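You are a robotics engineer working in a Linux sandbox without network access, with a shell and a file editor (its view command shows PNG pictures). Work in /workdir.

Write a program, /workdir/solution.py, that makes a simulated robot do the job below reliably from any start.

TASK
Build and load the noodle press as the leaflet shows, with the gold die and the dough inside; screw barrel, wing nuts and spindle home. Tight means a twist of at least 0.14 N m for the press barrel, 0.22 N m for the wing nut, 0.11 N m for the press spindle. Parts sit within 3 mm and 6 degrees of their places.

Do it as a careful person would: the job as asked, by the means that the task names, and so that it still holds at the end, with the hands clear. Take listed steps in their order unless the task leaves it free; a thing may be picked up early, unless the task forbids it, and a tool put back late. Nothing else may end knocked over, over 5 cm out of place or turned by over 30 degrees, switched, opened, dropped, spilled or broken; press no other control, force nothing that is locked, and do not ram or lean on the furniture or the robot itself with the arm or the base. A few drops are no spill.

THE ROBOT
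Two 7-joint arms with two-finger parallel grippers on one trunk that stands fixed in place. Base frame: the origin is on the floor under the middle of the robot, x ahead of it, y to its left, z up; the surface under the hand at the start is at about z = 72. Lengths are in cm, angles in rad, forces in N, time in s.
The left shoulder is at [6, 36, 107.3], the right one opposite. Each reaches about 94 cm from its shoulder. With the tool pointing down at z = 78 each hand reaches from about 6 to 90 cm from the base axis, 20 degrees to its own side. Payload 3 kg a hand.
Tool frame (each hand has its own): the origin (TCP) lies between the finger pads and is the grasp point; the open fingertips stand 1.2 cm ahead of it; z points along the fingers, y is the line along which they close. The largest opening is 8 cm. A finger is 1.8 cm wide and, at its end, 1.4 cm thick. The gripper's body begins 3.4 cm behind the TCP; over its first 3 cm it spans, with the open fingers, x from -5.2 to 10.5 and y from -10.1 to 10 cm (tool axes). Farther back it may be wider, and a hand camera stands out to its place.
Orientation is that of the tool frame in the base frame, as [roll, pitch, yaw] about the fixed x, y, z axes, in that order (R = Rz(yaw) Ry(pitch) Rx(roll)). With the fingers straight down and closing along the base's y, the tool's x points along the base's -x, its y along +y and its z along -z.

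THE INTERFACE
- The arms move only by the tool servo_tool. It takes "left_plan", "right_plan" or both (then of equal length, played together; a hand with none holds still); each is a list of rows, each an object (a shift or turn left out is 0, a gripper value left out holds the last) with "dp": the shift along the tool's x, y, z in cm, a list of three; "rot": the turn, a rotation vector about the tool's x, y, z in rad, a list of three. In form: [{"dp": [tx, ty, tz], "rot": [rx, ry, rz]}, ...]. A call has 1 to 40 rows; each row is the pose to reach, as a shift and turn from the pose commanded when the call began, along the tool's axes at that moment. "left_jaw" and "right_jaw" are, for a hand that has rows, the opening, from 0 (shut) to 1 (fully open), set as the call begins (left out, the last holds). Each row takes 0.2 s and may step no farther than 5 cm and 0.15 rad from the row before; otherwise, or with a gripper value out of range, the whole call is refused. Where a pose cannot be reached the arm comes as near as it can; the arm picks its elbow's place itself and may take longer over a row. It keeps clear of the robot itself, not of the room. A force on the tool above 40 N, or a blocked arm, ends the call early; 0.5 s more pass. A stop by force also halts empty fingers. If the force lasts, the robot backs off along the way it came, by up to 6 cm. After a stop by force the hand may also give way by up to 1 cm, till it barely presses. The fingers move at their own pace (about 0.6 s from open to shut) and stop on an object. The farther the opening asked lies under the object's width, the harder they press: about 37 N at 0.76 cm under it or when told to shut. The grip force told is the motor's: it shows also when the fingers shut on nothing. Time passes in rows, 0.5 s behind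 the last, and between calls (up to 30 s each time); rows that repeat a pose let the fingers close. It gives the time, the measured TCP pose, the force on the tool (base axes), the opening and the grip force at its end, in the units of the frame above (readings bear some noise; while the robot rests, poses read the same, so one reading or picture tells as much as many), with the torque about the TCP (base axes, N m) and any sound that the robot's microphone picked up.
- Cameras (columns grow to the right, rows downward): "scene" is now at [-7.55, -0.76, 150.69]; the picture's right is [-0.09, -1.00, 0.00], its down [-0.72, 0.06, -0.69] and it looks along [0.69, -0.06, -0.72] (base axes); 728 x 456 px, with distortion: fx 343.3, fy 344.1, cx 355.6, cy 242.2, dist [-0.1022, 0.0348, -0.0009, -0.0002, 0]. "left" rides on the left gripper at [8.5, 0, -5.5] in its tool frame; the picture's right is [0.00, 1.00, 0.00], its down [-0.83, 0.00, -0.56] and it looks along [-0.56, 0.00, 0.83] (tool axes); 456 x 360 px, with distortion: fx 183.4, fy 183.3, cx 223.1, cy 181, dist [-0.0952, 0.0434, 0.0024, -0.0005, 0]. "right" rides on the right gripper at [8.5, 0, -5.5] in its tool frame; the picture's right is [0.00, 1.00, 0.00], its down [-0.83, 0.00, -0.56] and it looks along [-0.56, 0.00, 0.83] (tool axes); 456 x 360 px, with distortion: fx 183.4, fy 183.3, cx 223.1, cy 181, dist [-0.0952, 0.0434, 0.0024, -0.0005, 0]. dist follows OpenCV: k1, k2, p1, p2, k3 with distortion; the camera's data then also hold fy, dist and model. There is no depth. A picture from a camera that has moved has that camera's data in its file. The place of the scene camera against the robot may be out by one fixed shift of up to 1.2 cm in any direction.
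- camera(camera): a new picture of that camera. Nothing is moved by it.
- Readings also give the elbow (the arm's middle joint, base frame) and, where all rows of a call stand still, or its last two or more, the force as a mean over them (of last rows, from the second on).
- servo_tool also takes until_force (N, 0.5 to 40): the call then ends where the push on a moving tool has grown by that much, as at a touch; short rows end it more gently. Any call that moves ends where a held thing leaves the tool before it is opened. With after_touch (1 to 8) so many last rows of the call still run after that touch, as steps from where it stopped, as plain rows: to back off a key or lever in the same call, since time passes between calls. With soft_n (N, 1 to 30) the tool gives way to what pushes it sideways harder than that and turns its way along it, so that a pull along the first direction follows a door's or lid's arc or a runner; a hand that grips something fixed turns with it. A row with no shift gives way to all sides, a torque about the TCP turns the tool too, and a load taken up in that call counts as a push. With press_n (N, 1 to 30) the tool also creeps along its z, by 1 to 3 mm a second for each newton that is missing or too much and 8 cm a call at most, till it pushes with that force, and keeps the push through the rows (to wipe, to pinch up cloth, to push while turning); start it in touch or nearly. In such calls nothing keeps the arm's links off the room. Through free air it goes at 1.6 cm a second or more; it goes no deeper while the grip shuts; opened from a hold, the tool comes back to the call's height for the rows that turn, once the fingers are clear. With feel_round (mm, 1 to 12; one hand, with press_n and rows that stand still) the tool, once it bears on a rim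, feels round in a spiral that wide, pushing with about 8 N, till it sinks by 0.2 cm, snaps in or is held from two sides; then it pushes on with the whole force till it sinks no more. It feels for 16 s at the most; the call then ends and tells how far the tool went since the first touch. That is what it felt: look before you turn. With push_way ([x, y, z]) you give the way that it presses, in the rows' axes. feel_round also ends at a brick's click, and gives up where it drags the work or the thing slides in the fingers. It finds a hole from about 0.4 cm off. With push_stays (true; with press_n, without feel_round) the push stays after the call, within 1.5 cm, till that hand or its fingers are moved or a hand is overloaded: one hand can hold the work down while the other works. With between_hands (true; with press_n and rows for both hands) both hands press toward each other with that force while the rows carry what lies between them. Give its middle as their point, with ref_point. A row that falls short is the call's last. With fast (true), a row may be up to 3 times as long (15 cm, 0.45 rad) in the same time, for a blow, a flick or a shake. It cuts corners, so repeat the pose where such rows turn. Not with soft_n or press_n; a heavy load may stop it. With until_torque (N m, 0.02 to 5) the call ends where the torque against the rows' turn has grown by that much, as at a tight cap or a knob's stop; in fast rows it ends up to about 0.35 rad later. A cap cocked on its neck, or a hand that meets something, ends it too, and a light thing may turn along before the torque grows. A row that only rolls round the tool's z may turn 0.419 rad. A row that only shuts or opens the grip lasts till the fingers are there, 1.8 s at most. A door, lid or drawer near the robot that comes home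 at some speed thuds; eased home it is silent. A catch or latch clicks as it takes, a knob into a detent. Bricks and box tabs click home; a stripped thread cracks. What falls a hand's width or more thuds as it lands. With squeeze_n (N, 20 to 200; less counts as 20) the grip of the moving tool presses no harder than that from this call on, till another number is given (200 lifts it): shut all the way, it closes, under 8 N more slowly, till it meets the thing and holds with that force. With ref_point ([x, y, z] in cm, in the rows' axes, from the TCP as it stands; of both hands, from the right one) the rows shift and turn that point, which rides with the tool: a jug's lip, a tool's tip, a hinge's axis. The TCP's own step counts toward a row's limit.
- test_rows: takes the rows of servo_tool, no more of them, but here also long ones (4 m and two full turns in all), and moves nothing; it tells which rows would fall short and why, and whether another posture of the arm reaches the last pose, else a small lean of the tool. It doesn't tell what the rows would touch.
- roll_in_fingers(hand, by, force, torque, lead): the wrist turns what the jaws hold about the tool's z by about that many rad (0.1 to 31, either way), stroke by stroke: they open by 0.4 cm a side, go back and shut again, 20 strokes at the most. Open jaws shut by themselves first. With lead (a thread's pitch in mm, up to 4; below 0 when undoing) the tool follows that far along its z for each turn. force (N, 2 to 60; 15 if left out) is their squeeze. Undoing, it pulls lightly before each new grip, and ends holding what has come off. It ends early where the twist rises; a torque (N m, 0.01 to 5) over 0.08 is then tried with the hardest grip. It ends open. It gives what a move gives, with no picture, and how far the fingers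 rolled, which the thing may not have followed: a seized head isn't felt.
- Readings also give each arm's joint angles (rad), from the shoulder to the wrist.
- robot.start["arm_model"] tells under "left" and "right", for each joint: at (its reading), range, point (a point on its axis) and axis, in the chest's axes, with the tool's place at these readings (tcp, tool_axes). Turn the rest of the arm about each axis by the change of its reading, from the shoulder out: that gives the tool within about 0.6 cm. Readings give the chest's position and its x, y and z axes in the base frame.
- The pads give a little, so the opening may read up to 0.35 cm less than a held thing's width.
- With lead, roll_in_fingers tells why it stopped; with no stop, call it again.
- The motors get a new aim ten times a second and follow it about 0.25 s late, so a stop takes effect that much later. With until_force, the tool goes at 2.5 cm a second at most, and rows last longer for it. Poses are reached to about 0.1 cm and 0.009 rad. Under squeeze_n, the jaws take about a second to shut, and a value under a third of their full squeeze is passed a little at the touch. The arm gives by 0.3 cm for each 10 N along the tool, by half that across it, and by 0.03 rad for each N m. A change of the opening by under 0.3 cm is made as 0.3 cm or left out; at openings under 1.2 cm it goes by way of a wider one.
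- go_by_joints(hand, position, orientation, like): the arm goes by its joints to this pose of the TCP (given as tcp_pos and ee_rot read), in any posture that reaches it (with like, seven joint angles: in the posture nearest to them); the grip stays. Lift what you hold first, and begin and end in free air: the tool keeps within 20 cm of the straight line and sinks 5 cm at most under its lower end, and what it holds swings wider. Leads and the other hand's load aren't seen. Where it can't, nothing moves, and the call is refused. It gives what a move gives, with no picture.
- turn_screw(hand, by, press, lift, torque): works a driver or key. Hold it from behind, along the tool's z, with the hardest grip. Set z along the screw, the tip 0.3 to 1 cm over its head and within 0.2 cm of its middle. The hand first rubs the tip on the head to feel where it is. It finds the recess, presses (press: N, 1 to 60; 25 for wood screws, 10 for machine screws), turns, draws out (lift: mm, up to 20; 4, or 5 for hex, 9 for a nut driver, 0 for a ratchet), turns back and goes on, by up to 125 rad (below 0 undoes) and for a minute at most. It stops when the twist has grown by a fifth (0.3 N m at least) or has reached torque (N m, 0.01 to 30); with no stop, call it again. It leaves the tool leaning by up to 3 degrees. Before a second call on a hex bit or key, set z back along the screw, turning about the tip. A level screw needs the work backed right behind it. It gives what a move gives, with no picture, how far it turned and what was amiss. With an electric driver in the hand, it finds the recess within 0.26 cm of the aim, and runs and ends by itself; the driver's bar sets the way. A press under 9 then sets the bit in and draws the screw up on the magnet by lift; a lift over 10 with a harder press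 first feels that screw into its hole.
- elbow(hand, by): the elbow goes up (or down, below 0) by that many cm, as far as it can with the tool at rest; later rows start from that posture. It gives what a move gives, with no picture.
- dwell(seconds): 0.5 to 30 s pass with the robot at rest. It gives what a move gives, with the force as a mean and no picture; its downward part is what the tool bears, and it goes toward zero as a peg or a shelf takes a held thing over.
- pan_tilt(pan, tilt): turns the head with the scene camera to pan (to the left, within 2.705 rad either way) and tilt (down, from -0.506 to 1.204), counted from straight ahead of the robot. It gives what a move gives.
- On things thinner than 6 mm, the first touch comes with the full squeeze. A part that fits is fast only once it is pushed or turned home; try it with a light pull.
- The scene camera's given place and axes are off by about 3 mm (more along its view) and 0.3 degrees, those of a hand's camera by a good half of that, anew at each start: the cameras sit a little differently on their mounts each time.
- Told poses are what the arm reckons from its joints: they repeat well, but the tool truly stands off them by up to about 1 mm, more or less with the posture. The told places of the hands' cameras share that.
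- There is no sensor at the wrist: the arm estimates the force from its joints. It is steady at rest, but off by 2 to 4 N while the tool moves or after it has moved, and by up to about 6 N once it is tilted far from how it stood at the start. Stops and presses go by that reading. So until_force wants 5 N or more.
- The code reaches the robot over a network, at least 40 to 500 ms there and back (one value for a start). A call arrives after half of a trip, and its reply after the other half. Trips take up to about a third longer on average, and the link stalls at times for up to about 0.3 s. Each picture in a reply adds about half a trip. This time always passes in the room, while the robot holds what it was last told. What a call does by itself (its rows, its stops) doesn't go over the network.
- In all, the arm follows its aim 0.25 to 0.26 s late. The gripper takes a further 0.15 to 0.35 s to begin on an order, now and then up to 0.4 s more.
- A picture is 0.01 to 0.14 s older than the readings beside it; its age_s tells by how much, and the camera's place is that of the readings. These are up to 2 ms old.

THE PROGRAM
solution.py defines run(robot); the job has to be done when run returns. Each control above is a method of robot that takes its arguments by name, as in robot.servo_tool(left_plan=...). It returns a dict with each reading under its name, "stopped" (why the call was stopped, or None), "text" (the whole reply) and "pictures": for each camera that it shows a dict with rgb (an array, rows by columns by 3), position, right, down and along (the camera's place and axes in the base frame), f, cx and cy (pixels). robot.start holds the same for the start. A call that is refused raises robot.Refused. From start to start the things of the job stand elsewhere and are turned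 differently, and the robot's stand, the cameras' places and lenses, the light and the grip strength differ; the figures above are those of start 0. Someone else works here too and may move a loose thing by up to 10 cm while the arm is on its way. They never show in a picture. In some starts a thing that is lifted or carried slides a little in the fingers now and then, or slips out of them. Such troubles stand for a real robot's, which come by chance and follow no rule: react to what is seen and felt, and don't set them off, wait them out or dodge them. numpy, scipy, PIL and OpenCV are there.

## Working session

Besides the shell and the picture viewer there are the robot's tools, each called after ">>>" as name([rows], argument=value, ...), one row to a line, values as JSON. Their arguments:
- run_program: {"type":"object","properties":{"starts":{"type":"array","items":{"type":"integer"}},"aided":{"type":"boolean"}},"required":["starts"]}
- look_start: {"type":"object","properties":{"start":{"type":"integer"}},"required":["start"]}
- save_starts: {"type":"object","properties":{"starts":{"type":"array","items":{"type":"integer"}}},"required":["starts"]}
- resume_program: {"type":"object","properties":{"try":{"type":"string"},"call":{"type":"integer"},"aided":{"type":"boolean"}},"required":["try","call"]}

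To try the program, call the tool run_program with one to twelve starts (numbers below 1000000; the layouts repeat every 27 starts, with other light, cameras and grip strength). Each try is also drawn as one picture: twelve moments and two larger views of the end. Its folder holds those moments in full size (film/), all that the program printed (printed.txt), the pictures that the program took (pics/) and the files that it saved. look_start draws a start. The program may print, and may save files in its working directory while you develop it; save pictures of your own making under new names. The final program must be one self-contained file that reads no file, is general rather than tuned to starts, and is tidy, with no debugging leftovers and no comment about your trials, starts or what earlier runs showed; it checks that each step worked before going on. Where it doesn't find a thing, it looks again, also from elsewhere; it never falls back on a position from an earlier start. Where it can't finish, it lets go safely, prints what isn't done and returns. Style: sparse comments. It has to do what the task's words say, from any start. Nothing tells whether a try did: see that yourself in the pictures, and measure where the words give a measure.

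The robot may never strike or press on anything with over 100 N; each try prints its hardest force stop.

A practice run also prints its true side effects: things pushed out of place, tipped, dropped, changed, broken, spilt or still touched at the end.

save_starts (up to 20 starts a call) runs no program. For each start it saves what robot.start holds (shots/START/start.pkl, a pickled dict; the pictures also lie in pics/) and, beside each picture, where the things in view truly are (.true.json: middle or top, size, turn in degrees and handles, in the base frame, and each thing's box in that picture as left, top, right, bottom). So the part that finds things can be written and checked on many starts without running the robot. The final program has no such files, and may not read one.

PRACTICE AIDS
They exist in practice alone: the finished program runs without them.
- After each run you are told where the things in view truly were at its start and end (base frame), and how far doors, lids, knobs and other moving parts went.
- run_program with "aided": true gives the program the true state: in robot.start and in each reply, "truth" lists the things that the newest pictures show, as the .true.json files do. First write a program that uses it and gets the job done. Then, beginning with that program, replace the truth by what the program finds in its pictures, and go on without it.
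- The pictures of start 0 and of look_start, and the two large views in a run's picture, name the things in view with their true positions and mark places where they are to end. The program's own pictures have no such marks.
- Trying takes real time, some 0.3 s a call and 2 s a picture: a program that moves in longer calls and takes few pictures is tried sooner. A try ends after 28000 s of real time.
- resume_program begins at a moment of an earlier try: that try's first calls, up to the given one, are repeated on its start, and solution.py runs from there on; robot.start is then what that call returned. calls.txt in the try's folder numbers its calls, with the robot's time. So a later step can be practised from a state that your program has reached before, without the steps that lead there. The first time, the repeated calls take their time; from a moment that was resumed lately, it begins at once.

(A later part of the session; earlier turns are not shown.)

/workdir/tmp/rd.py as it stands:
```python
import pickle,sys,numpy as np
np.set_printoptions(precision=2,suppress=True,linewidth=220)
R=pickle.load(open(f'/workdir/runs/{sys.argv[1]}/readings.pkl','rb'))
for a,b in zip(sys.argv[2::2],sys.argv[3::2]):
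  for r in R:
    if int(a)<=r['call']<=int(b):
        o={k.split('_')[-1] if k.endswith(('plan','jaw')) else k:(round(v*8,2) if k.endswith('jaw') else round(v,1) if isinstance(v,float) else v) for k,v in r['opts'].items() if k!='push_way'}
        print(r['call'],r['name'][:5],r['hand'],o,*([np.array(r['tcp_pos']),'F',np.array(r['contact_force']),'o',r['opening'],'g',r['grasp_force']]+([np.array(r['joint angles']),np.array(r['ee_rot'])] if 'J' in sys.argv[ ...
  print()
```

```bash
cd /workdir && python3 tmp/rd.py 051_start56 208 290 | grep -v dwell | cut -c1-170 | head -70; python3 tmp/rd.py 051_start75 272 326 | grep -v dwell | cut -c1-170 | head -50
```

```text
208 servo right {'squeeze_n': 200, 'plan': 2, 'jaw': 3.73} [ 56.54 -29.98  74.53] F [ 0.7 -0.6  1.3] o 3.77 g 0.1 
209 servo right {'plan': 2, 'jaw': 3.14} [ 56.54 -29.98  74.53] F [ 0.5 -0.4  1.3] o 3.16 g 0.0 
210 servo right {'plan': 2, 'jaw': 2.94} [ 56.54 -29.98  74.53] F [ 0.5 -0.5  1.4] o 2.87 g 0.6 
213 servo right {'squeeze_n': 200, 'plan': 2, 'jaw': 3.76} [ 56.54 -29.98  74.53] F [ 0.5 -0.3  1.4] o 3.77 g 0.0 
214 servo right {'plan': 2, 'jaw': 3.15} [ 56.54 -29.98  74.53] F [ 0.8 -0.4  1.5] o 3.18 g 0.1 
215 servo right {'plan': 2, 'jaw': 2.96} [ 56.54 -29.98  74.53] F [ 0.5 -0.4  1.4] o 2.89 g 0.0 
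218 servo right {'squeeze_n': 200, 'plan': 2, 'jaw': 3.79} [ 56.54 -29.98  74.54] F [ 0.6 -0.3  1.4] o 3.79 g 0.0 
219 servo right {'plan': 2, 'jaw': 3.11} [ 56.54 -29.98  74.53] F [ 0.6 -0.4  1.7] o 3.09 g 0.2 
220 servo right {'squeeze_n': 200, 'plan': 2, 'jaw': 3.7} [ 56.54 -29.98  74.54] F [ 0.7 -0.4  1.4] o 3.69 g 0.0 
221 servo right {'plan': 2, 'jaw': 3.13} [ 56.54 -29.98  74.53] F [ 0.5 -0.3  1.3] o 3.09 g 0.0 
222 servo right {'squeeze_n': 200, 'plan': 2, 'jaw': 3.73} [ 56.54 -29.98  74.54] F [ 0.5 -0.5  1.5] o 3.69 g 0.0 
223 servo right {'plan': 2, 'jaw': 3.15} [ 56.54 -29.98  74.53] F [ 0.5 -0.5  1.3] o 3.2 g 0.0 
224 servo right {'plan': 2, 'jaw': 2.98} [ 56.54 -29.98  74.54] F [ 0.3 -0.4  1.4] o 2.91 g 0.1 
227 servo right {'squeeze_n': 200, 'plan': 2, 'jaw': 3.76} [ 56.54 -29.98  74.53] F [ 0.4 -0.3  1.4] o 3.81 g 0.0 
228 servo right {'plan': 2, 'jaw': 3.11} [ 56.54 -29.98  74.54] F [ 0.5 -0.4  1.3] o 3.09 g 0.0 
229 servo right {'squeeze_n': 200, 'plan': 2, 'jaw': 3.79} [ 56.54 -29.98  74.54] F [ 0.6 -0.3  1.4] o 3.81 g 0.0 
230 servo right {'plan': 2, 'jaw': 3.13} [ 56.54 -29.99  74.54] F [ 0.5 -0.1  1.4] o 3.09 g 0.1 
231 servo right {'squeeze_n': 200, 'plan': 2, 'jaw': 3.7} [ 56.54 -29.98  74.54] F [ 0.6 -0.3  1.4] o 3.71 g 0.1 
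232 servo right {'plan': 2, 'jaw': 3.15} [ 56.54 -29.99  74.54] F [ 0.5 -0.4  1.6] o 3.2 g 0.1 
233 servo right {'plan': 2, 'jaw': 2.98} [ 56.54 -29.98  74.54] F [ 0.3 -0.4  1.6] o 2.91 g 0.1 
236 servo right {'squeeze_n': 200, 'plan': 2, 'jaw': 3.73} [ 56.54 -29.98  74.54] F [ 0.5 -0.4  1.4] o 3.71 g 0.2 
237 servo right {'plan': 2, 'jaw': 3.11} [ 56.54 -29.99  74.54] F [ 0.5 -0.4  1.4] o 3.11 g 0.0 
238 servo right {'plan': 2, 'jaw': 2.89} [ 56.54 -29.98  74.56] F [ 0.3 -0.5  1.9] o 2.82 g 0.3 
241 servo right {'squeeze_n': 200, 'plan': 2, 'jaw': 3.76} [ 56.54 -29.98  74.55] F [ 0.4 -0.4  1.3] o 3.72 g 0.1 
242 servo right {'plan': 2, 'jaw': 3.08} [ 56.54 -29.99  74.56] F [ 0.5 -0.4  1.5] o 3.13 g 0.0 
243 servo right {'plan': 2, 'jaw': 2.91} [ 56.54 -29.98  74.56] F [ 0.4 -0.4  1.8] o 2.84 g 0.4 
246 servo right {'squeeze_n': 200, 'plan': 2, 'jaw': 3.79} [ 56.54 -29.99  74.56] F [ 0.5 -0.5  1.3] o 3.84 g 0.1 
247 servo right {'plan': 2, 'jaw': 3.1} [ 56.54 -29.99  74.56] F [ 0.4 -0.4  1.4] o 3.15 g 0.2 
248 servo right {'plan': 2, 'jaw': 2.93} [ 56.53 -29.99  74.57] F [ 0.4 -0.5  1.7] o 2.86 g 0.5 
251 servo right {'plan': 2} [ 56.44 -30.04  79.49] F [ 1.2 -0.5 -0.1] o 2.86 g 0.5 
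252 servo right {'plan': 6, 'jaw': 8.0} [ 56.53 -29.95  85.54] F [ 2.  -1.1  0.9] o 7.94 g 0.1 
254 servo right {'plan': 4, 'jaw': 4.6} [ 56.47 -29.99  79.56] F [ 1.4 -1.4  1.4] o 4.64 g 0.0 
256 servo right {'plan': 2, 'jaw': 4.6} [ 56.46 -29.78  79.53] F [ 1.4 -2.1  0.5] o 4.64 g 0.1 
257 servo right {'until_force': 6.0, 'plan': 14} [ 56.59 -29.84  74.62] F [ 0.7 -1.5 -0.8] o 4.64 g 0.1 
258 servo right {'squeeze_n': 200, 'plan': 2, 'jaw': 3.7} [ 56.59 -29.84  74.62] F [ 0.7 -1.6 -0.8] o 3.74 g 0.0 
259 servo right {'plan': 2, 'jaw': 3.12} [ 56.59 -29.84  74.62] F [ 0.6 -1.8 -0.8] o 3.15 g 0.0 
260 servo right {'plan': 2, 'jaw': 2.93} [ 56.59 -29.84  74.64] F [ 0.5 -1.4 -0.4] o 2.86 g 0.3 
263 servo right {'plan': 3} [ 56.51 -29.85  79.12] F [ 2.3 -1.8  0.2] o 2.86 g 0.7 
266 servo right {'plan': 4} [ 63.01 -29.16  78.18] F [-0.5 -0.4 -1.2] o 2.87 g 1.1 
267 servo right {'until_force': 6.7, 'plan': 9} [ 62.92 -29.22  76.16] F [-0.1 -0.7  0.6] o 2.86 g 0.9 
268 servo right {'plan': 2, 'jaw': 4.6} [ 62.93 -29.23  76.15] F [-0.3 -0.3 -0.1] o 4.56 g 0.0 
269 servo right {'plan': 2} [ 62.88 -29.25  81.11] F [ 1.  -0.9 -2.1] o 4.56 g 0.1 
270 servo right {'plan': 7, 'jaw': 8.0} [ 62.4  -28.66  86.06] F [ 0.5 -1.4  0. ] o 7.96 g 0.0 
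272 servo right {'plan': 4, 'jaw': 4.6} [ 62.46 -28.78  79.97] F [-1.2 -1.4  0.8] o 4.56 g 0.1 
274 servo right {'plan': 2, 'jaw': 4.6} [ 62.44 -28.78  79.97] F [-1.  -1.3  0.6] o 4.56 g 0.2 
275 servo right {'until_force': 6.0, 'plan': 14} [ 62.43 -28.75  75.06] F [ 0.1 -2.1  1.9] o 4.56 g 0.1 
276 servo right {'squeeze_n': 200, 'plan': 2, 'jaw': 3.7} [ 62.43 -28.75  75.06] F [ 0.1 -2.2  1.8] o 3.66 g 0.0 
277 servo right {'plan': 2, 'jaw': 3.12} [ 62.43 -28.75  75.06] F [ 0.1 -2.   1.8] o 3.16 g 0.1 
278 servo right {'plan': 2, 'jaw': 2.94} [ 62.43 -28.75  75.07] F [ 0.1 -2.1  1.9] o 2.87 g 0.3 
281 servo right {'squeeze_n': 200, 'plan': 2, 'jaw': 3.73} [ 62.43 -28.75  75.07] F [ 0.3 -2.1  1.8] o 3.77 g 0.1 
282 servo right {'plan': 2, 'jaw': 3.13} [ 62.43 -28.75  75.07] F [ 0.1 -2.2  1.8] o 3.18 g 0.0 
283 servo right {'plan': 2, 'jaw': 2.96} [ 62.43 -28.75  75.07] F [ 0.2 -2.2  1.8] o 2.91 g 1.7 
286 servo right {'plan': 3} [ 62.42 -28.81  79.5 ] F [ 0.4 -1.8  0.6] o 2.91 g 1.6 
288 servo right {'plan': 16} [76.63 -3.55 90.43] F [ 0.1 -0.8  0.9] o 2.91 g 0.9 
290 servo right {'plan': 1} [76.79 -3.6  89.08] F [ 1.9 -0.9  2.6] o 2.91 g 1.2 

272 servo right {'squeeze_n': 200, 'plan': 2, 'jaw': 3.73} [61.77 -0.11 75.01] F [ 0.2  0.7 -1.4] o 3.7 g 0.1 
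273 servo right {'plan': 2, 'jaw': 3.14} [61.77 -0.11 75.01] F [ 0.2  0.8 -1.5] o 3.19 g 0.1 
274 servo right {'plan': 2, 'jaw': 2.97} [61.77 -0.11 75.01] F [ 0.2  0.7 -1.4] o 2.9 g 0.0 
277 servo right {'squeeze_n': 200, 'plan': 2, 'jaw': 3.76} [61.78 -0.11 75.01] F [ 0.1  0.8 -1.5] o 3.79 g 0.0 
278 servo right {'plan': 2, 'jaw': 3.16} [61.78 -0.11 75.02] F [ 0.1  0.7 -1.5] o 3.19 g 0.1 
279 servo right {'plan': 2, 'jaw': 2.97} [61.78 -0.11 75.02] F [ 0.2  0.7 -1.5] o 2.9 g 0.2 
282 servo right {'squeeze_n': 200, 'plan': 2, 'jaw': 3.79} [61.78 -0.11 75.02] F [ 0.2  0.7 -1.5] o 3.79 g 0.1 
283 servo right {'plan': 2, 'jaw': 3.12} [61.78 -0.11 75.02] F [ 0.2  0.6 -1.4] o 3.1 g 0.0 
284 servo right {'squeeze_n': 200, 'plan': 2, 'jaw': 3.7} [61.78 -0.11 75.02] F [ 0.2  0.6 -1.3] o 3.7 g 0.0 
285 servo right {'plan': 2, 'jaw': 3.14} [61.78 -0.11 75.02] F [ 0.2  0.7 -1.3] o 3.1 g 0.1 
286 servo right {'squeeze_n': 200, 'plan': 2, 'jaw': 3.73} [61.78 -0.11 75.02] F [ 0.3  0.7 -1.4] o 3.7 g 0.1 
287 servo right {'plan': 2, 'jaw': 3.16} [61.78 -0.11 75.02] F [ 0.2  0.7 -1.4] o 3.19 g 0.0 
288 servo right {'plan': 2, 'jaw': 2.97} [61.78 -0.11 75.02] F [ 0.1  0.6 -1.4] o 2.9 g 0.0 
291 servo right {'squeeze_n': 200, 'plan': 2, 'jaw': 3.76} [61.78 -0.11 75.02] F [ 0.1  0.6 -1.4] o 3.79 g 0.1 
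292 servo right {'plan': 2, 'jaw': 3.12} [61.77 -0.11 75.02] F [ 0.1  0.6 -1.4] o 3.1 g 0.1 
293 servo right {'squeeze_n': 200, 'plan': 2, 'jaw': 3.79} [61.78 -0.11 75.02] F [ 0.1  0.6 -1.3] o 3.79 g 0.0 
294 servo right {'plan': 2, 'jaw': 3.14} [61.78 -0.11 75.02] F [ 0.2  0.6 -1.4] o 3.1 g 0.0 
295 servo right {'squeeze_n': 200, 'plan': 2, 'jaw': 3.7} [61.78 -0.11 75.02] F [ 0.1  0.7 -1.4] o 3.7 g 0.0 
296 servo right {'plan': 2, 'jaw': 3.16} [61.78 -0.11 75.02] F [ 0.1  0.6 -1.3] o 3.19 g 0.1 
297 servo right {'plan': 2, 'jaw': 2.97} [61.78 -0.11 75.02] F [ 0.2  0.6 -1.3] o 2.9 g 0.0 
300 servo right {'squeeze_n': 200, 'plan': 2, 'jaw': 3.73} [61.78 -0.11 75.02] F [ 0.1  0.6 -1.4] o 3.7 g 0.1 
301 servo right {'plan': 2, 'jaw': 3.12} [61.78 -0.11 75.02] F [ 0.1  0.6 -1.3] o 3.1 g 0.1 
302 servo right {'squeeze_n': 200, 'plan': 2, 'jaw': 3.76} [61.78 -0.11 75.02] F [ 0.1  0.6 -1.3] o 3.79 g 0.0 
303 servo right {'plan': 2, 'jaw': 3.14} [61.78 -0.11 75.02] F [ 0.   0.6 -1.4] o 3.1 g 0.2 
304 servo right {'squeeze_n': 200, 'plan': 2, 'jaw': 3.79} [61.78 -0.11 75.02] F [ 0.1  0.6 -1.3] o 3.79 g 0.1 
305 servo right {'plan': 2, 'jaw': 3.16} [61.78 -0.11 75.02] F [ 0.1  0.6 -1.4] o 3.19 g 0.0 
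306 servo right {'plan': 2, 'jaw': 2.97} [61.78 -0.11 75.02] F [ 0.1  0.6 -1.4] o 2.9 g 0.1 
309 servo right {'plan': 2} [61.83 -0.11 80.  ] F [-1.1 -0.8 -2.4] o 2.9 g 0.1 
310 servo right {'plan': 7, 'jaw': 8.0} [61.77 -0.11 86.01] F [-0.6  1.  -1. ] o 7.97 g 0.0 
312 servo right {'plan': 4, 'jaw': 4.6} [61.84 -0.14 80.02] F [-1.5  0.5 -0.1] o 4.56 g 0.0 
314 servo right {'plan': 2, 'jaw': 4.6} [61.75 -0.27 79.98] F [-1.9 -0.3 -0.2] o 4.56 g 0.0 
315 servo right {'until_force': 6.2, 'plan': 14} [61.77 -0.14 74.99] F [-0.6  0.8 -0.6] o 4.56 g 0.0 
316 servo right {'squeeze_n': 200, 'plan': 2, 'jaw': 3.7} [61.76 -0.19 74.98] F [-1.4  2.3 -1.9] o 3.65 g 0.0 
317 servo right {'plan': 2, 'jaw': 3.12} [61.76 -0.19 74.98] F [-1.5  2.2 -1.9] o 3.17 g 0.2 
318 servo right {'plan': 2, 'jaw': 2.95} [61.76 -0.19 74.98] F [-1.4  2.2 -1.9] o 2.88 g 1.0 
321 servo right {'squeeze_n': 200, 'plan': 2, 'jaw': 3.73} [61.76 -0.19 74.98] F [-1.5  2.2 -1.9] o 3.77 g 0.0 
322 servo right {'plan': 2, 'jaw': 3.14} [61.76 -0.19 74.98] F [-1.5  2.1 -1.9] o 3.17 g 0.1 
323 servo right {'plan': 2, 'jaw': 2.95} [61.76 -0.19 74.98] F [-1.6  2.2 -2. ] o 2.88 g 1.0 
326 servo right {'plan': 3} [61.68 -0.2  79.42] F [-0.3  0.8 -1.2] o 2.88 g 1.0 
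```

```bash
cd /workdir && grep -il 'dent' runs/*/*.txt 2>/dev/null | head; ls runs | awk -F_ '{print $1}' | uniq | tr '\n' ' '; ls runs/051_start56; cat runs/051_start56/printed.txt | tail -20
```

```text
003 004 005 006 007 008 009 010 011 012 013 014 015 016 017 018 019 020 021 022 023 024 025 026 027 028 029 030 031 032 033 034 035 036 037 038 039 040 041 042 043 044 045 046 047 048 049 050 051 calls.txt
film
film.png
log.pkl
log.txt
pics
printed.txt
readings.pkl
solution.py
states.pkl
dough: the fingers did not feel the dough
dough: the dough slipped out of the fingers
The press is built and loaded.
end at 1093 s
```

```bash
cd /workdir && for d in runs/0[0-4]*; do grep -h -i 'dough' $d/log.txt $d/printed.txt 2>/dev/null | grep -i 'grip \|pinch\|dent\|squeez' | sed "s|^|$(basename $d) |" | cut -c1-150; done | sort -u | head -90
```

```text
033_start6  381 #195 v33 grip dough 2.44 0.40 [-0.06 -0.03  0.  ]
033_start6  443 #222 v43 grip dough 2.49 0.00 [ 0.07 -0.06 -0.03]
035_start11  400 #176 v36 grip dough 2.65 1.40 [-0.01 -0.01  0.01]
035_start14  264 #137 v27 grip dough 2.78 1.00 [0.02 0.03 0.04]
035_start6  269 #114 v25 grip dough 2.96 0.10 [-0.05 -0.08 -0.02]
035_start6  291 #128 v30 grip dough 2.61 2.10 [-0.01  0.02  0.  ]
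035_start9  338 #141 v27 grip dough 2.81 1.00 [-0.05 -0.04  0.03]
036_start10  331 #161 v39 grip dough 2.68 1.40 [-0.01 -0.02  0.03]
036_start11  380 #166 v32 grip dough 2.65 1.70 [ 0.03 -0.05  0.07]
036_start16  331 #150 v27 grip dough 2.62 2.20 [-0.02 -0.03  0.03]
036_start17  333 #153 v29 grip dough 2.66 2.50 [-0.11 -0.04  0.02]
036_start2  361 #180 v43 grip dough 2.81 1.00 [ 0.04  0.03 -0.02]
036_start2  380 #194 v46 grip dough 2.69 1.60 [-0.01 -0.02 -0.05]
036_start33  359 #191 v40 grip dough 2.66 1.70 [-0.07  0.03 -0.03]
036_start4  594 #312 v61 grip dough 2.18 12.00 [ 0.03 -0.03  0.07]
036_start4  610 #326 v66 grip dough 2.82 0.00 [ 0.04 -0.01 -0.04]
036_start4  626 #340 v71 grip dough 2.75 0.00 [0.02 0.06 0.04]
036_start4  684 #372 v84 grip dough 2.79 0.00 [-0.07  0.03  0.02]
036_start4  700 #386 v89 grip dough 2.79 0.00 [0.01 0.1  0.03]
036_start4  753 #418 v102 grip dough 2.82 0.10 [-0.01  0.05  0.01]
036_start4  769 #432 v107 grip dough 2.79 0.10 [-0.05  0.06 -0.06]
036_start8  451 #172 v38 grip dough 2.81 1.50 [ 0.08 -0.02  0.11]
038_start10   16 #10 v0 pinch dough 2.92 2.92 1.00 0.60
038_start10   21 #14 v0 pinch dough 2.86 2.88 1.20 1.60
038_start10   26 #18 v0 pinch dough 2.81 2.82 0.80 0.80
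038_start10   65 #39 v2 pinch dough 2.92 2.92 0.40 1.40
038_start10   69 #42 v2 pinch dough 2.86 2.72 2.00 1.40
038_start10   73 #45 v2 pinch dough 2.81 2.84 0.90 1.10
038_start10  114 #68 v4 pinch dough 2.92 2.94 0.70 1.00
038_start10  120 #72 v4 pinch dough 2.86 2.88 1.40 1.50
038_start10  125 #76 v4 pinch dough 2.81 2.80 0.30 1.00
038_start10  130 #79 v4 pinch dough 2.75 2.76 1.30 0.90
038_start10  168 #100 v6 pinch dough 2.92 2.92 0.70 0.30
038_start10  172 #103 v6 pinch dough 2.86 2.84 0.60 0.50
038_start10  176 #106 v6 pinch dough 2.81 2.68 1.80 1.40
038_start10  180 #109 v6 pinch dough 2.75 2.68 1.80 1.40
038_start10  222 #133 v8 pinch dough 2.92 2.94 0.10 0.00
038_start10  226 #136 v8 pinch dough 2.86 2.88 0.70 1.30
038_start10  231 #140 v8 pinch dough 2.81 2.80 0.50 0.70
038_start10  236 #143 v8 pinch dough 2.75 2.76 0.90 0.80
038_start10  275 #165 v10 pinch dough 2.92 2.96 0.10 0.10
038_start10  279 #168 v10 pinch dough 2.86 2.88 0.80 1.40
038_start10  285 #172 v10 pinch dough 2.81 2.82 1.00 0.90
038_start14   14 #9 v0 pinch dough 2.92 2.91 0.10 0.30
038_start14   17 #12 v0 pinch dough 2.86 2.86 0.60 0.40
038_start14   21 #15 v0 pinch dough 2.81 2.68 1.50 1.50
038_start14   26 #18 v0 pinch dough 2.75 2.73 0.10 0.00
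038_start14   29 #21 v0 pinch dough 2.70 2.83 0.00 0.00
038_start14   33 #24 v0 pinch dough 2.64 2.83 0.10 0.10
038_start14   36 #27 v0 pinch dough 2.59 2.63 1.00 0.90
038_start14   72 #49 v2 pinch dough 2.92 2.91 0.10 0.00
038_start14   76 #52 v2 pinch dough 2.86 2.91 0.00 0.00
038_start14   79 #55 v2 pinch dough 2.81 2.83 1.40 1.00
038_start14  116 #77 v4 pinch dough 2.92 2.94 0.00 0.00
038_start14  120 #80 v4 pinch dough 2.86 2.83 0.00 0.10
038_start14  123 #83 v4 pinch dough 2.81 2.83 0.10 0.00
038_start14  127 #86 v4 pinch dough 2.75 2.83 0.10 0.00
038_start14  130 #89 v4 pinch dough 2.70 2.83 0.00 0.00
038_start14  134 #92 v4 pinch dough 2.64 2.57 1.40 1.00
038_start14  171 #115 v6 pinch dough 2.92 2.89 0.10 0.00
038_start14  175 #118 v6 pinch dough 2.86 2.89 0.20 0.00
038_start14  178 #121 v6 pinch dough 2.81 2.78 0.00 0.10
038_start14  182 #124 v6 pinch dough 2.75 2.78 0.00 0.00
038_start14  186 #127 v6 pinch dough 2.70 2.78 0.00 0.00
038_start14  189 #130 v6 pinch dough 2.64 2.78 0.10 0.10
038_start14  193 #133 v6 pinch dough 2.59 2.55 2.40 2.00
038_start14  230 #156 v8 pinch dough 2.92 2.94 0.00 0.00
038_start14  233 #159 v8 pinch dough 2.86 2.83 0.00 0.10
038_start14  237 #162 v8 pinch dough 2.81 2.83 0.00 0.10
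038_start14  240 #165 v8 pinch dough 2.75 2.83 0.10 0.00
038_start14  244 #168 v8 pinch dough 2.70 2.70 0.00 0.10
038_start14  247 #171 v8 pinch dough 2.64 2.81 0.10 0.00
038_start14  251 #174 v8 pinch dough 2.59 2.60 2.20 3.10
038_start14  287 #197 v10 pinch dough 2.92 2.91 0.10 0.10
038_start14  290 #200 v10 pinch dough 2.86 2.91 0.00 0.10
038_start14  294 #203 v10 pinch dough 2.81 2.81 0.10 0.10
038_start14  297 #206 v10 pinch dough 2.75 2.81 0.10 0.10
038_start14  301 #209 v10 pinch dough 2.70 2.81 0.00 0.00
038_start14  304 #212 v10 pinch dough 2.64 2.81 0.10 0.00
038_start14  308 #215 v10 pinch dough 2.59 2.55 1.40 1.50
038_start15   12 #8 v0 pinch dough 2.92 2.92 0.10 0.70
038_start15   16 #11 v0 pinch dough 2.86 2.86 0.80 1.10
038_start15   21 #15 v0 pinch dough 2.81 2.82 0.00 0.10
038_start15   25 #18 v0 pinch dough 2.75 2.75 1.10 0.50
038_start15   29 #21 v0 pinch dough 2.70 2.69 0.90 1.30
038_start15   66 #43 v2 pinch dough 2.92 2.96 0.80 0.40
038_start15   70 #46 v2 pinch dough 2.86 2.86 0.90 0.80
038_start15   75 #50 v2 pinch dough 2.81 2.82 0.90 0.70
038_start15  112 #73 v4 pinch dough 2.92 2.96 0.10 0.00
038_start15  116 #76 v4 pinch dough 2.86 2.86 0.10 0.10
```

```bash
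cd /workdir && cat tmp/p1.txt tmp/p2.txt | cut -c1-260; pgrep -f dry.py; cat tmp/sub.py; cat tmp/dry.py
```

```text
0 y0 2 off [-3.6 -0.6] 20deg 773s cpu 18s die(87,12):l13>(64,-8) SHIFT[-6. -1.] cup(61,2):r1 bridge(82,24):l0 die(64,-8):r1 barrel(66,-31):r1>(66,-23) barrel(66,-23):r2 [2.2] dough(86,-14):r4>(72,-21) dough(72,-21):r0 piston(75,-12):r5 yoke(73,24):l0 nut(65,14
2 y0 -3 off [-1.3 -1. ] 5deg 755s cpu 20s SHIFT[ 0. -8.] nut(87,-9):r19>(64,-25) SHIFT[-2.  7.] cup(85,-35):r4 bridge(64,15):r4 die(64,14):r1 barrel(74,-32):r2 [2.2] dough(57,-30):r2>(72,-29) dough(72,-29):r0 piston(57,-16):r1>(63,-16) piston(63,-16):r2 yoke(8
4 y0 -8 off [-2.8 -2.7] -14deg 909s cpu 49s SHIFT[ 2. -4.] barrel(89,-12):r13>(67,-24) dough(73,-32):r2>(62,-37) barrel(67,-24):r5>(74,4) SHIFT[-10. -12.] nut(87,-4):r23>(61,21) barrel(74,4):r9>(62,-21) SHIFT[ 2. 14.] cup(71,-41):r1>(71,-33) cup(71,-33):r1 yok
6 y0 -3 off [0. 0.] 0deg 689s cpu 7s cup(67,-18):r1 bridge(82,18):l0 die(69,12):r4 barrel(76,-18):r2 [2.2] dough(65,-39):r0 piston(75,-30):r2 yoke(64,16):l4>(64,-16) yoke(64,-16):r0 nut(64,6):r3>(63,4) nut(63,4):l14>(63,5) nut(63,4):l0 [5.3] nut(59,-36):r28>(6
8 y0 2 off [-1.2 -2. ] -6deg 753s cpu 23s nut(70,1):l21>(66,0) SHIFT[-2. -2.] cup(70,-26):r1 bridge(82,24):l0 die(73,22):l1 barrel(61,-25):r2 [2.2] dough(85,-36):r3 piston(62,-12):r2 DRAG ('left', array([91. , 19.8, 74.3]), array([ 0.6,  0.1, -0.8]), array([91
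1 y0 -3 off [-1.3 -2. ] 6deg 799s cpu 22s SHIFT[ 0. -8.] nut(89,6):l25>(63,2) nut(68,-8):r5>(64,-19) SHIFT[-2.  6.] cup(59,-30):r1 bridge(82,18):l0 die(67,6):r1 barrel(87,-36):r4>(64,-28) barrel(64,-28):r2 [2.3] dough(56,-14):r0 piston(59,-8):r2 yoke(64,18):l6
3 y0 -3 off [0. 0.] 0deg 731s cpu 22s cup(68,-26):r1 bridge(82,18):l0 die(65,16):l6>(66,4) die(66,4):r1 barrel(56,-27):r2>(64,-26) barrel(64,-26):r2 [2.2] dough(85,-39):r4 piston(61,-36):r2>(63,-29) piston(63,-29):r2 yoke(67,14):r16>(63,6) yoke(63,9):r0 nut(62
5 y0 -8 off [-1.4 -2. ] -5deg 816s cpu 18s SHIFT[-8. -0.] cup(89,-13):r14>(72,-34) SHIFT[ 6. -2.] cup(72,-34):r1 bridge(82,14):l20>(62,-26) bridge(62,-24):r0 die(87,14):l8>(63,-18) die(63,-18):r1 barrel(60,-1):r2 [2.2] dough(61,-11):r0 piston(69,-24):r2 yoke(6
14702
14703
def sub(f,a,b,n=1):
    f='/workdir/'+f if f.startswith(('tmp','src')) else f
    s=open(f).read(); assert s.count(a)>=1,(f,a)
    if n==1: assert s.count(a)==1,(f,a,s.count(a))
    open(f,'w').write(s.replace(a,b))
G0,SH,B,P,V,F,H,C,G,S=['src/'+x for x in '10_geometry.py 20_shapes.py 30_body.py 40_planning.py 50_view.py 55_find.py 60_hand.py 70_cell.py 75_handling.py 80_steps.py'.split()]
# kinematic dry run of the whole logic on true layouts
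import sys,time,traceback
exec(open('/workdir/tmp/data.py').read())
np.set_printoptions(precision=1,suppress=True,linewidth=200)
OUT=[]
def fmt(T): return '(%.0f,%.0f)'%(T[0,3],T[1,3])
def note(tag,kind,value,thing=None,*more):
    if tag=='move': OUT.append('%s%s:%s%.0f%s'%(kind,fmt(thing.T),more[0][0],value,'' if more[2] is False else '>(%.0f,%.0f)'%tuple(more[2][:2])))
    if tag=='shift': OUT.append('SHIFT%s'%more[-1][:2])
    if tag=='sweep': OUT.append('[%.1f]'%(value-more[0]))
class Refused(Exception): pass
class Fake:
    Refused=Refused
    def __init__(s):
        s.T={'left':tool([57.5,18.6,104.2],0.),'right':tool([55,-26,104.3],0.)}; s.o={'left':8,'right':8}; s.t=0; s.tw=0; s.roll={h:posture(h,s.T[h])[1] for h in s.T}; s.start=s.reply(); s.tw=0
    def reply(s):
        r=dict(stopped=None,time=s.t)
        for h,T in s.T.items():
            r.update({h+'_tcp_pos':T[:3,3].copy(),h+'_ee_rot':Rotation.from_matrix(T[:3,:3]).as_euler('xyz'),h+'_opening':s.o[h],h+'_grasp_force':20,h+'_contact_force':[0,0,0],h+'_ft_torque':[0,0,s.tw],h+'_joint angles':[0]*6+[float(posture(h,T)[1])]})
        return r
    def servo_tool(s,**k):
        for h in s.T:
            if h+'_plan' in k:
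                rows=k[h+'_plan']; assert 1<=len(rows)<=40,len(rows)
                P=pose([r['dp'] for r in rows],turn(np.array([r['rot'] for r in rows]))); Q=np.concatenate([np.eye(4)[None],P]); d=inv(Q[:-1])@Q[1:]
                w=rotvec(d); only=(norm(d[:,:3,3])<1e-6)&(norm(w[:,:2])<1e-6)
                if (norm(d[:,:3,3])>5).any() or (norm(w)>np.where(only,0.419,0.15)).any(): OUT.append('REFUSED %.2f %.2f'%(norm(d[:,:3,3]).max(),norm(w).max()))
                sp=posture(h,s.T[h]@P)[0].min()
                if sp<-0.6: OUT.append('reach%.1f'%sp)
                s.tw=1.0*(len(rows)==1 and abs(rows[0]['rot'][2]-0.03)<1e-6)
                s.T[h]=s.T[h]@P[-1]; s.t+=0.8+0.2*len(rows)
                if h+'_jaw' in k: s.o[h]=8*k[h+'_jaw'] or WIDTH[0]
        return s.reply()
WIDTH=[1]
def drag_nearer(cell,bar):
    pl=plan_drag(bar,cell.obstacles(bar)); OUT.append('DRAG %s'%(pl and (pl[0],pl[1][0,:3,3],pl[1][0,:3,2],pl[1][-5,:3,3],pl[1][-1,:3,3]),))
    if not pl: return False
    h=cell.hands[pl[0]]; h.go(shifted(pl[1][0],4*Z),0); h.line(pl[1][0]); h.play(pl[1]); h.rise(5)
    hole=min(carry(bar.T,np.array([[-7,0,0],[7,0,0.]])),key=lambda p:norm(p-pl[1][0,:3,3])); piv=bar.p-(hole-bar.p)*.6
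    for d in np.diff(pl[1][:,:3,3],axis=0): hole=hole+d; piv=hole+unit(across(piv-hole,Z))*11.2
    c=hole+(piv-hole)*7/11.2; bar.T=pose([*c[:2],72.6])@spin(np.arctan2(*(hole-piv)[1::-1])); OUT.append('%s %.0f'%(bar.p,np.degrees(heading(bar.T)))); return True
_routes=routes; _route=Hand.route; import os
def route(s,goal,world,jaw=None):
    t0=time.time(); r=_route(s,goal,world,jaw)
    if s.load and os.environ.get('R') and len(r)>4:
        p=np.vstack([s.p,r[:,:3,3]]); c=[0]+[i for i in range(1,len(p)) if norm(p[i]-p[i-1])<1e-6 and (i==1 or norm(p[i-1]-p[i-2])>1e-6)]+[len(p)-1]
        OUT.append('\n    <%s n%d %.1fs>'%(' '.join('%.0f,%.0f,%.0f'%tuple(p[i]) for i in c),len(r),time.time()-t0))
    return r
Hand.route=route
_grip=grip
def pinch_dough(hand): hand.set_jaw(2.78)
def grip(cell,part,grasp): WIDTH[0]=grasp.hold.width; return _grip(cell,part,grasp)
Hand.look=lambda s:None
Cell.locate=lambda s,part,views,within:(part,1)
Cell.follow_stand=lambda *a,**k:1
rating=lambda *a:1
class FV:
    def __init__(s,h): s.eye=carry(h.T,CAMERA[None])[0]
Hand.look=lambda s:FV(s)
Cell.follow_load=lambda *a:1
sits_right=lambda *a:True
fit=lambda t,*a,**k:Fit(t,1,100)
def survey(s):
    if s.stand: raise SystemError('survey')
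    s.overview_=[h.go(aimed(np.array([*LOOKOUTS[h.name][-1][:2],105]),0,.33),8) for h in sorted(s.hands.values(),key=lambda h:h.name)]
    s.fixed=[t for t in W if t.kind in FIXED[:4]]; s.stand=[t for t in W if t.kind=='stand'][0]; s.home=s.stand.T.copy(); s.loose=[t for t in W if t.kind not in FIXED]; C[0]=s
Cell.survey=survey
_print=print
def print(*a): OUT.append('!!'+' '.join(map(str,a)))
C=[None]
def layout(s):
    L=[]
    for f in glob.glob(f'/workdir/shots/{s}/pics/000_*.true.json'):
        T=json.load(open(f)); L.append(dict(truth=T['things'] if isinstance(T,dict) else T))
    for f in glob.glob(f'/workdir/runs/03[012]_start{s+27}/log.pkl'): L+=pickle.load(open(f,'rb'))[:8]
    L=all_truth(L); exec(open('/workdir/tmp/truthcell.py').read(),globals())
    return from_truth(L)
if __name__=='__main__':
  for s in (map(int,sys.argv[1:]) if sys.argv[1:] else range(27)):
    W=layout(s); OUT.clear(); t0=time.time(); r=Fake()
    try: run(r)
    except Exception as e: OUT.append('EXC '+traceback.format_exc()[-500:] if not isinstance(e,SystemError) else 'needs survey')
    _print(s,'y0 %.0f'%C[0].home[1,3],'off',(C[0].stand.p-C[0].home[:3,3])[:2],'%.0fdeg'%np.degrees(heading(C[0].stand.T)-heading(C[0].home)),'%.0fs cpu %.0fs'%(r.t,time.time()-t0),' '.join(OUT),flush=True)
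```

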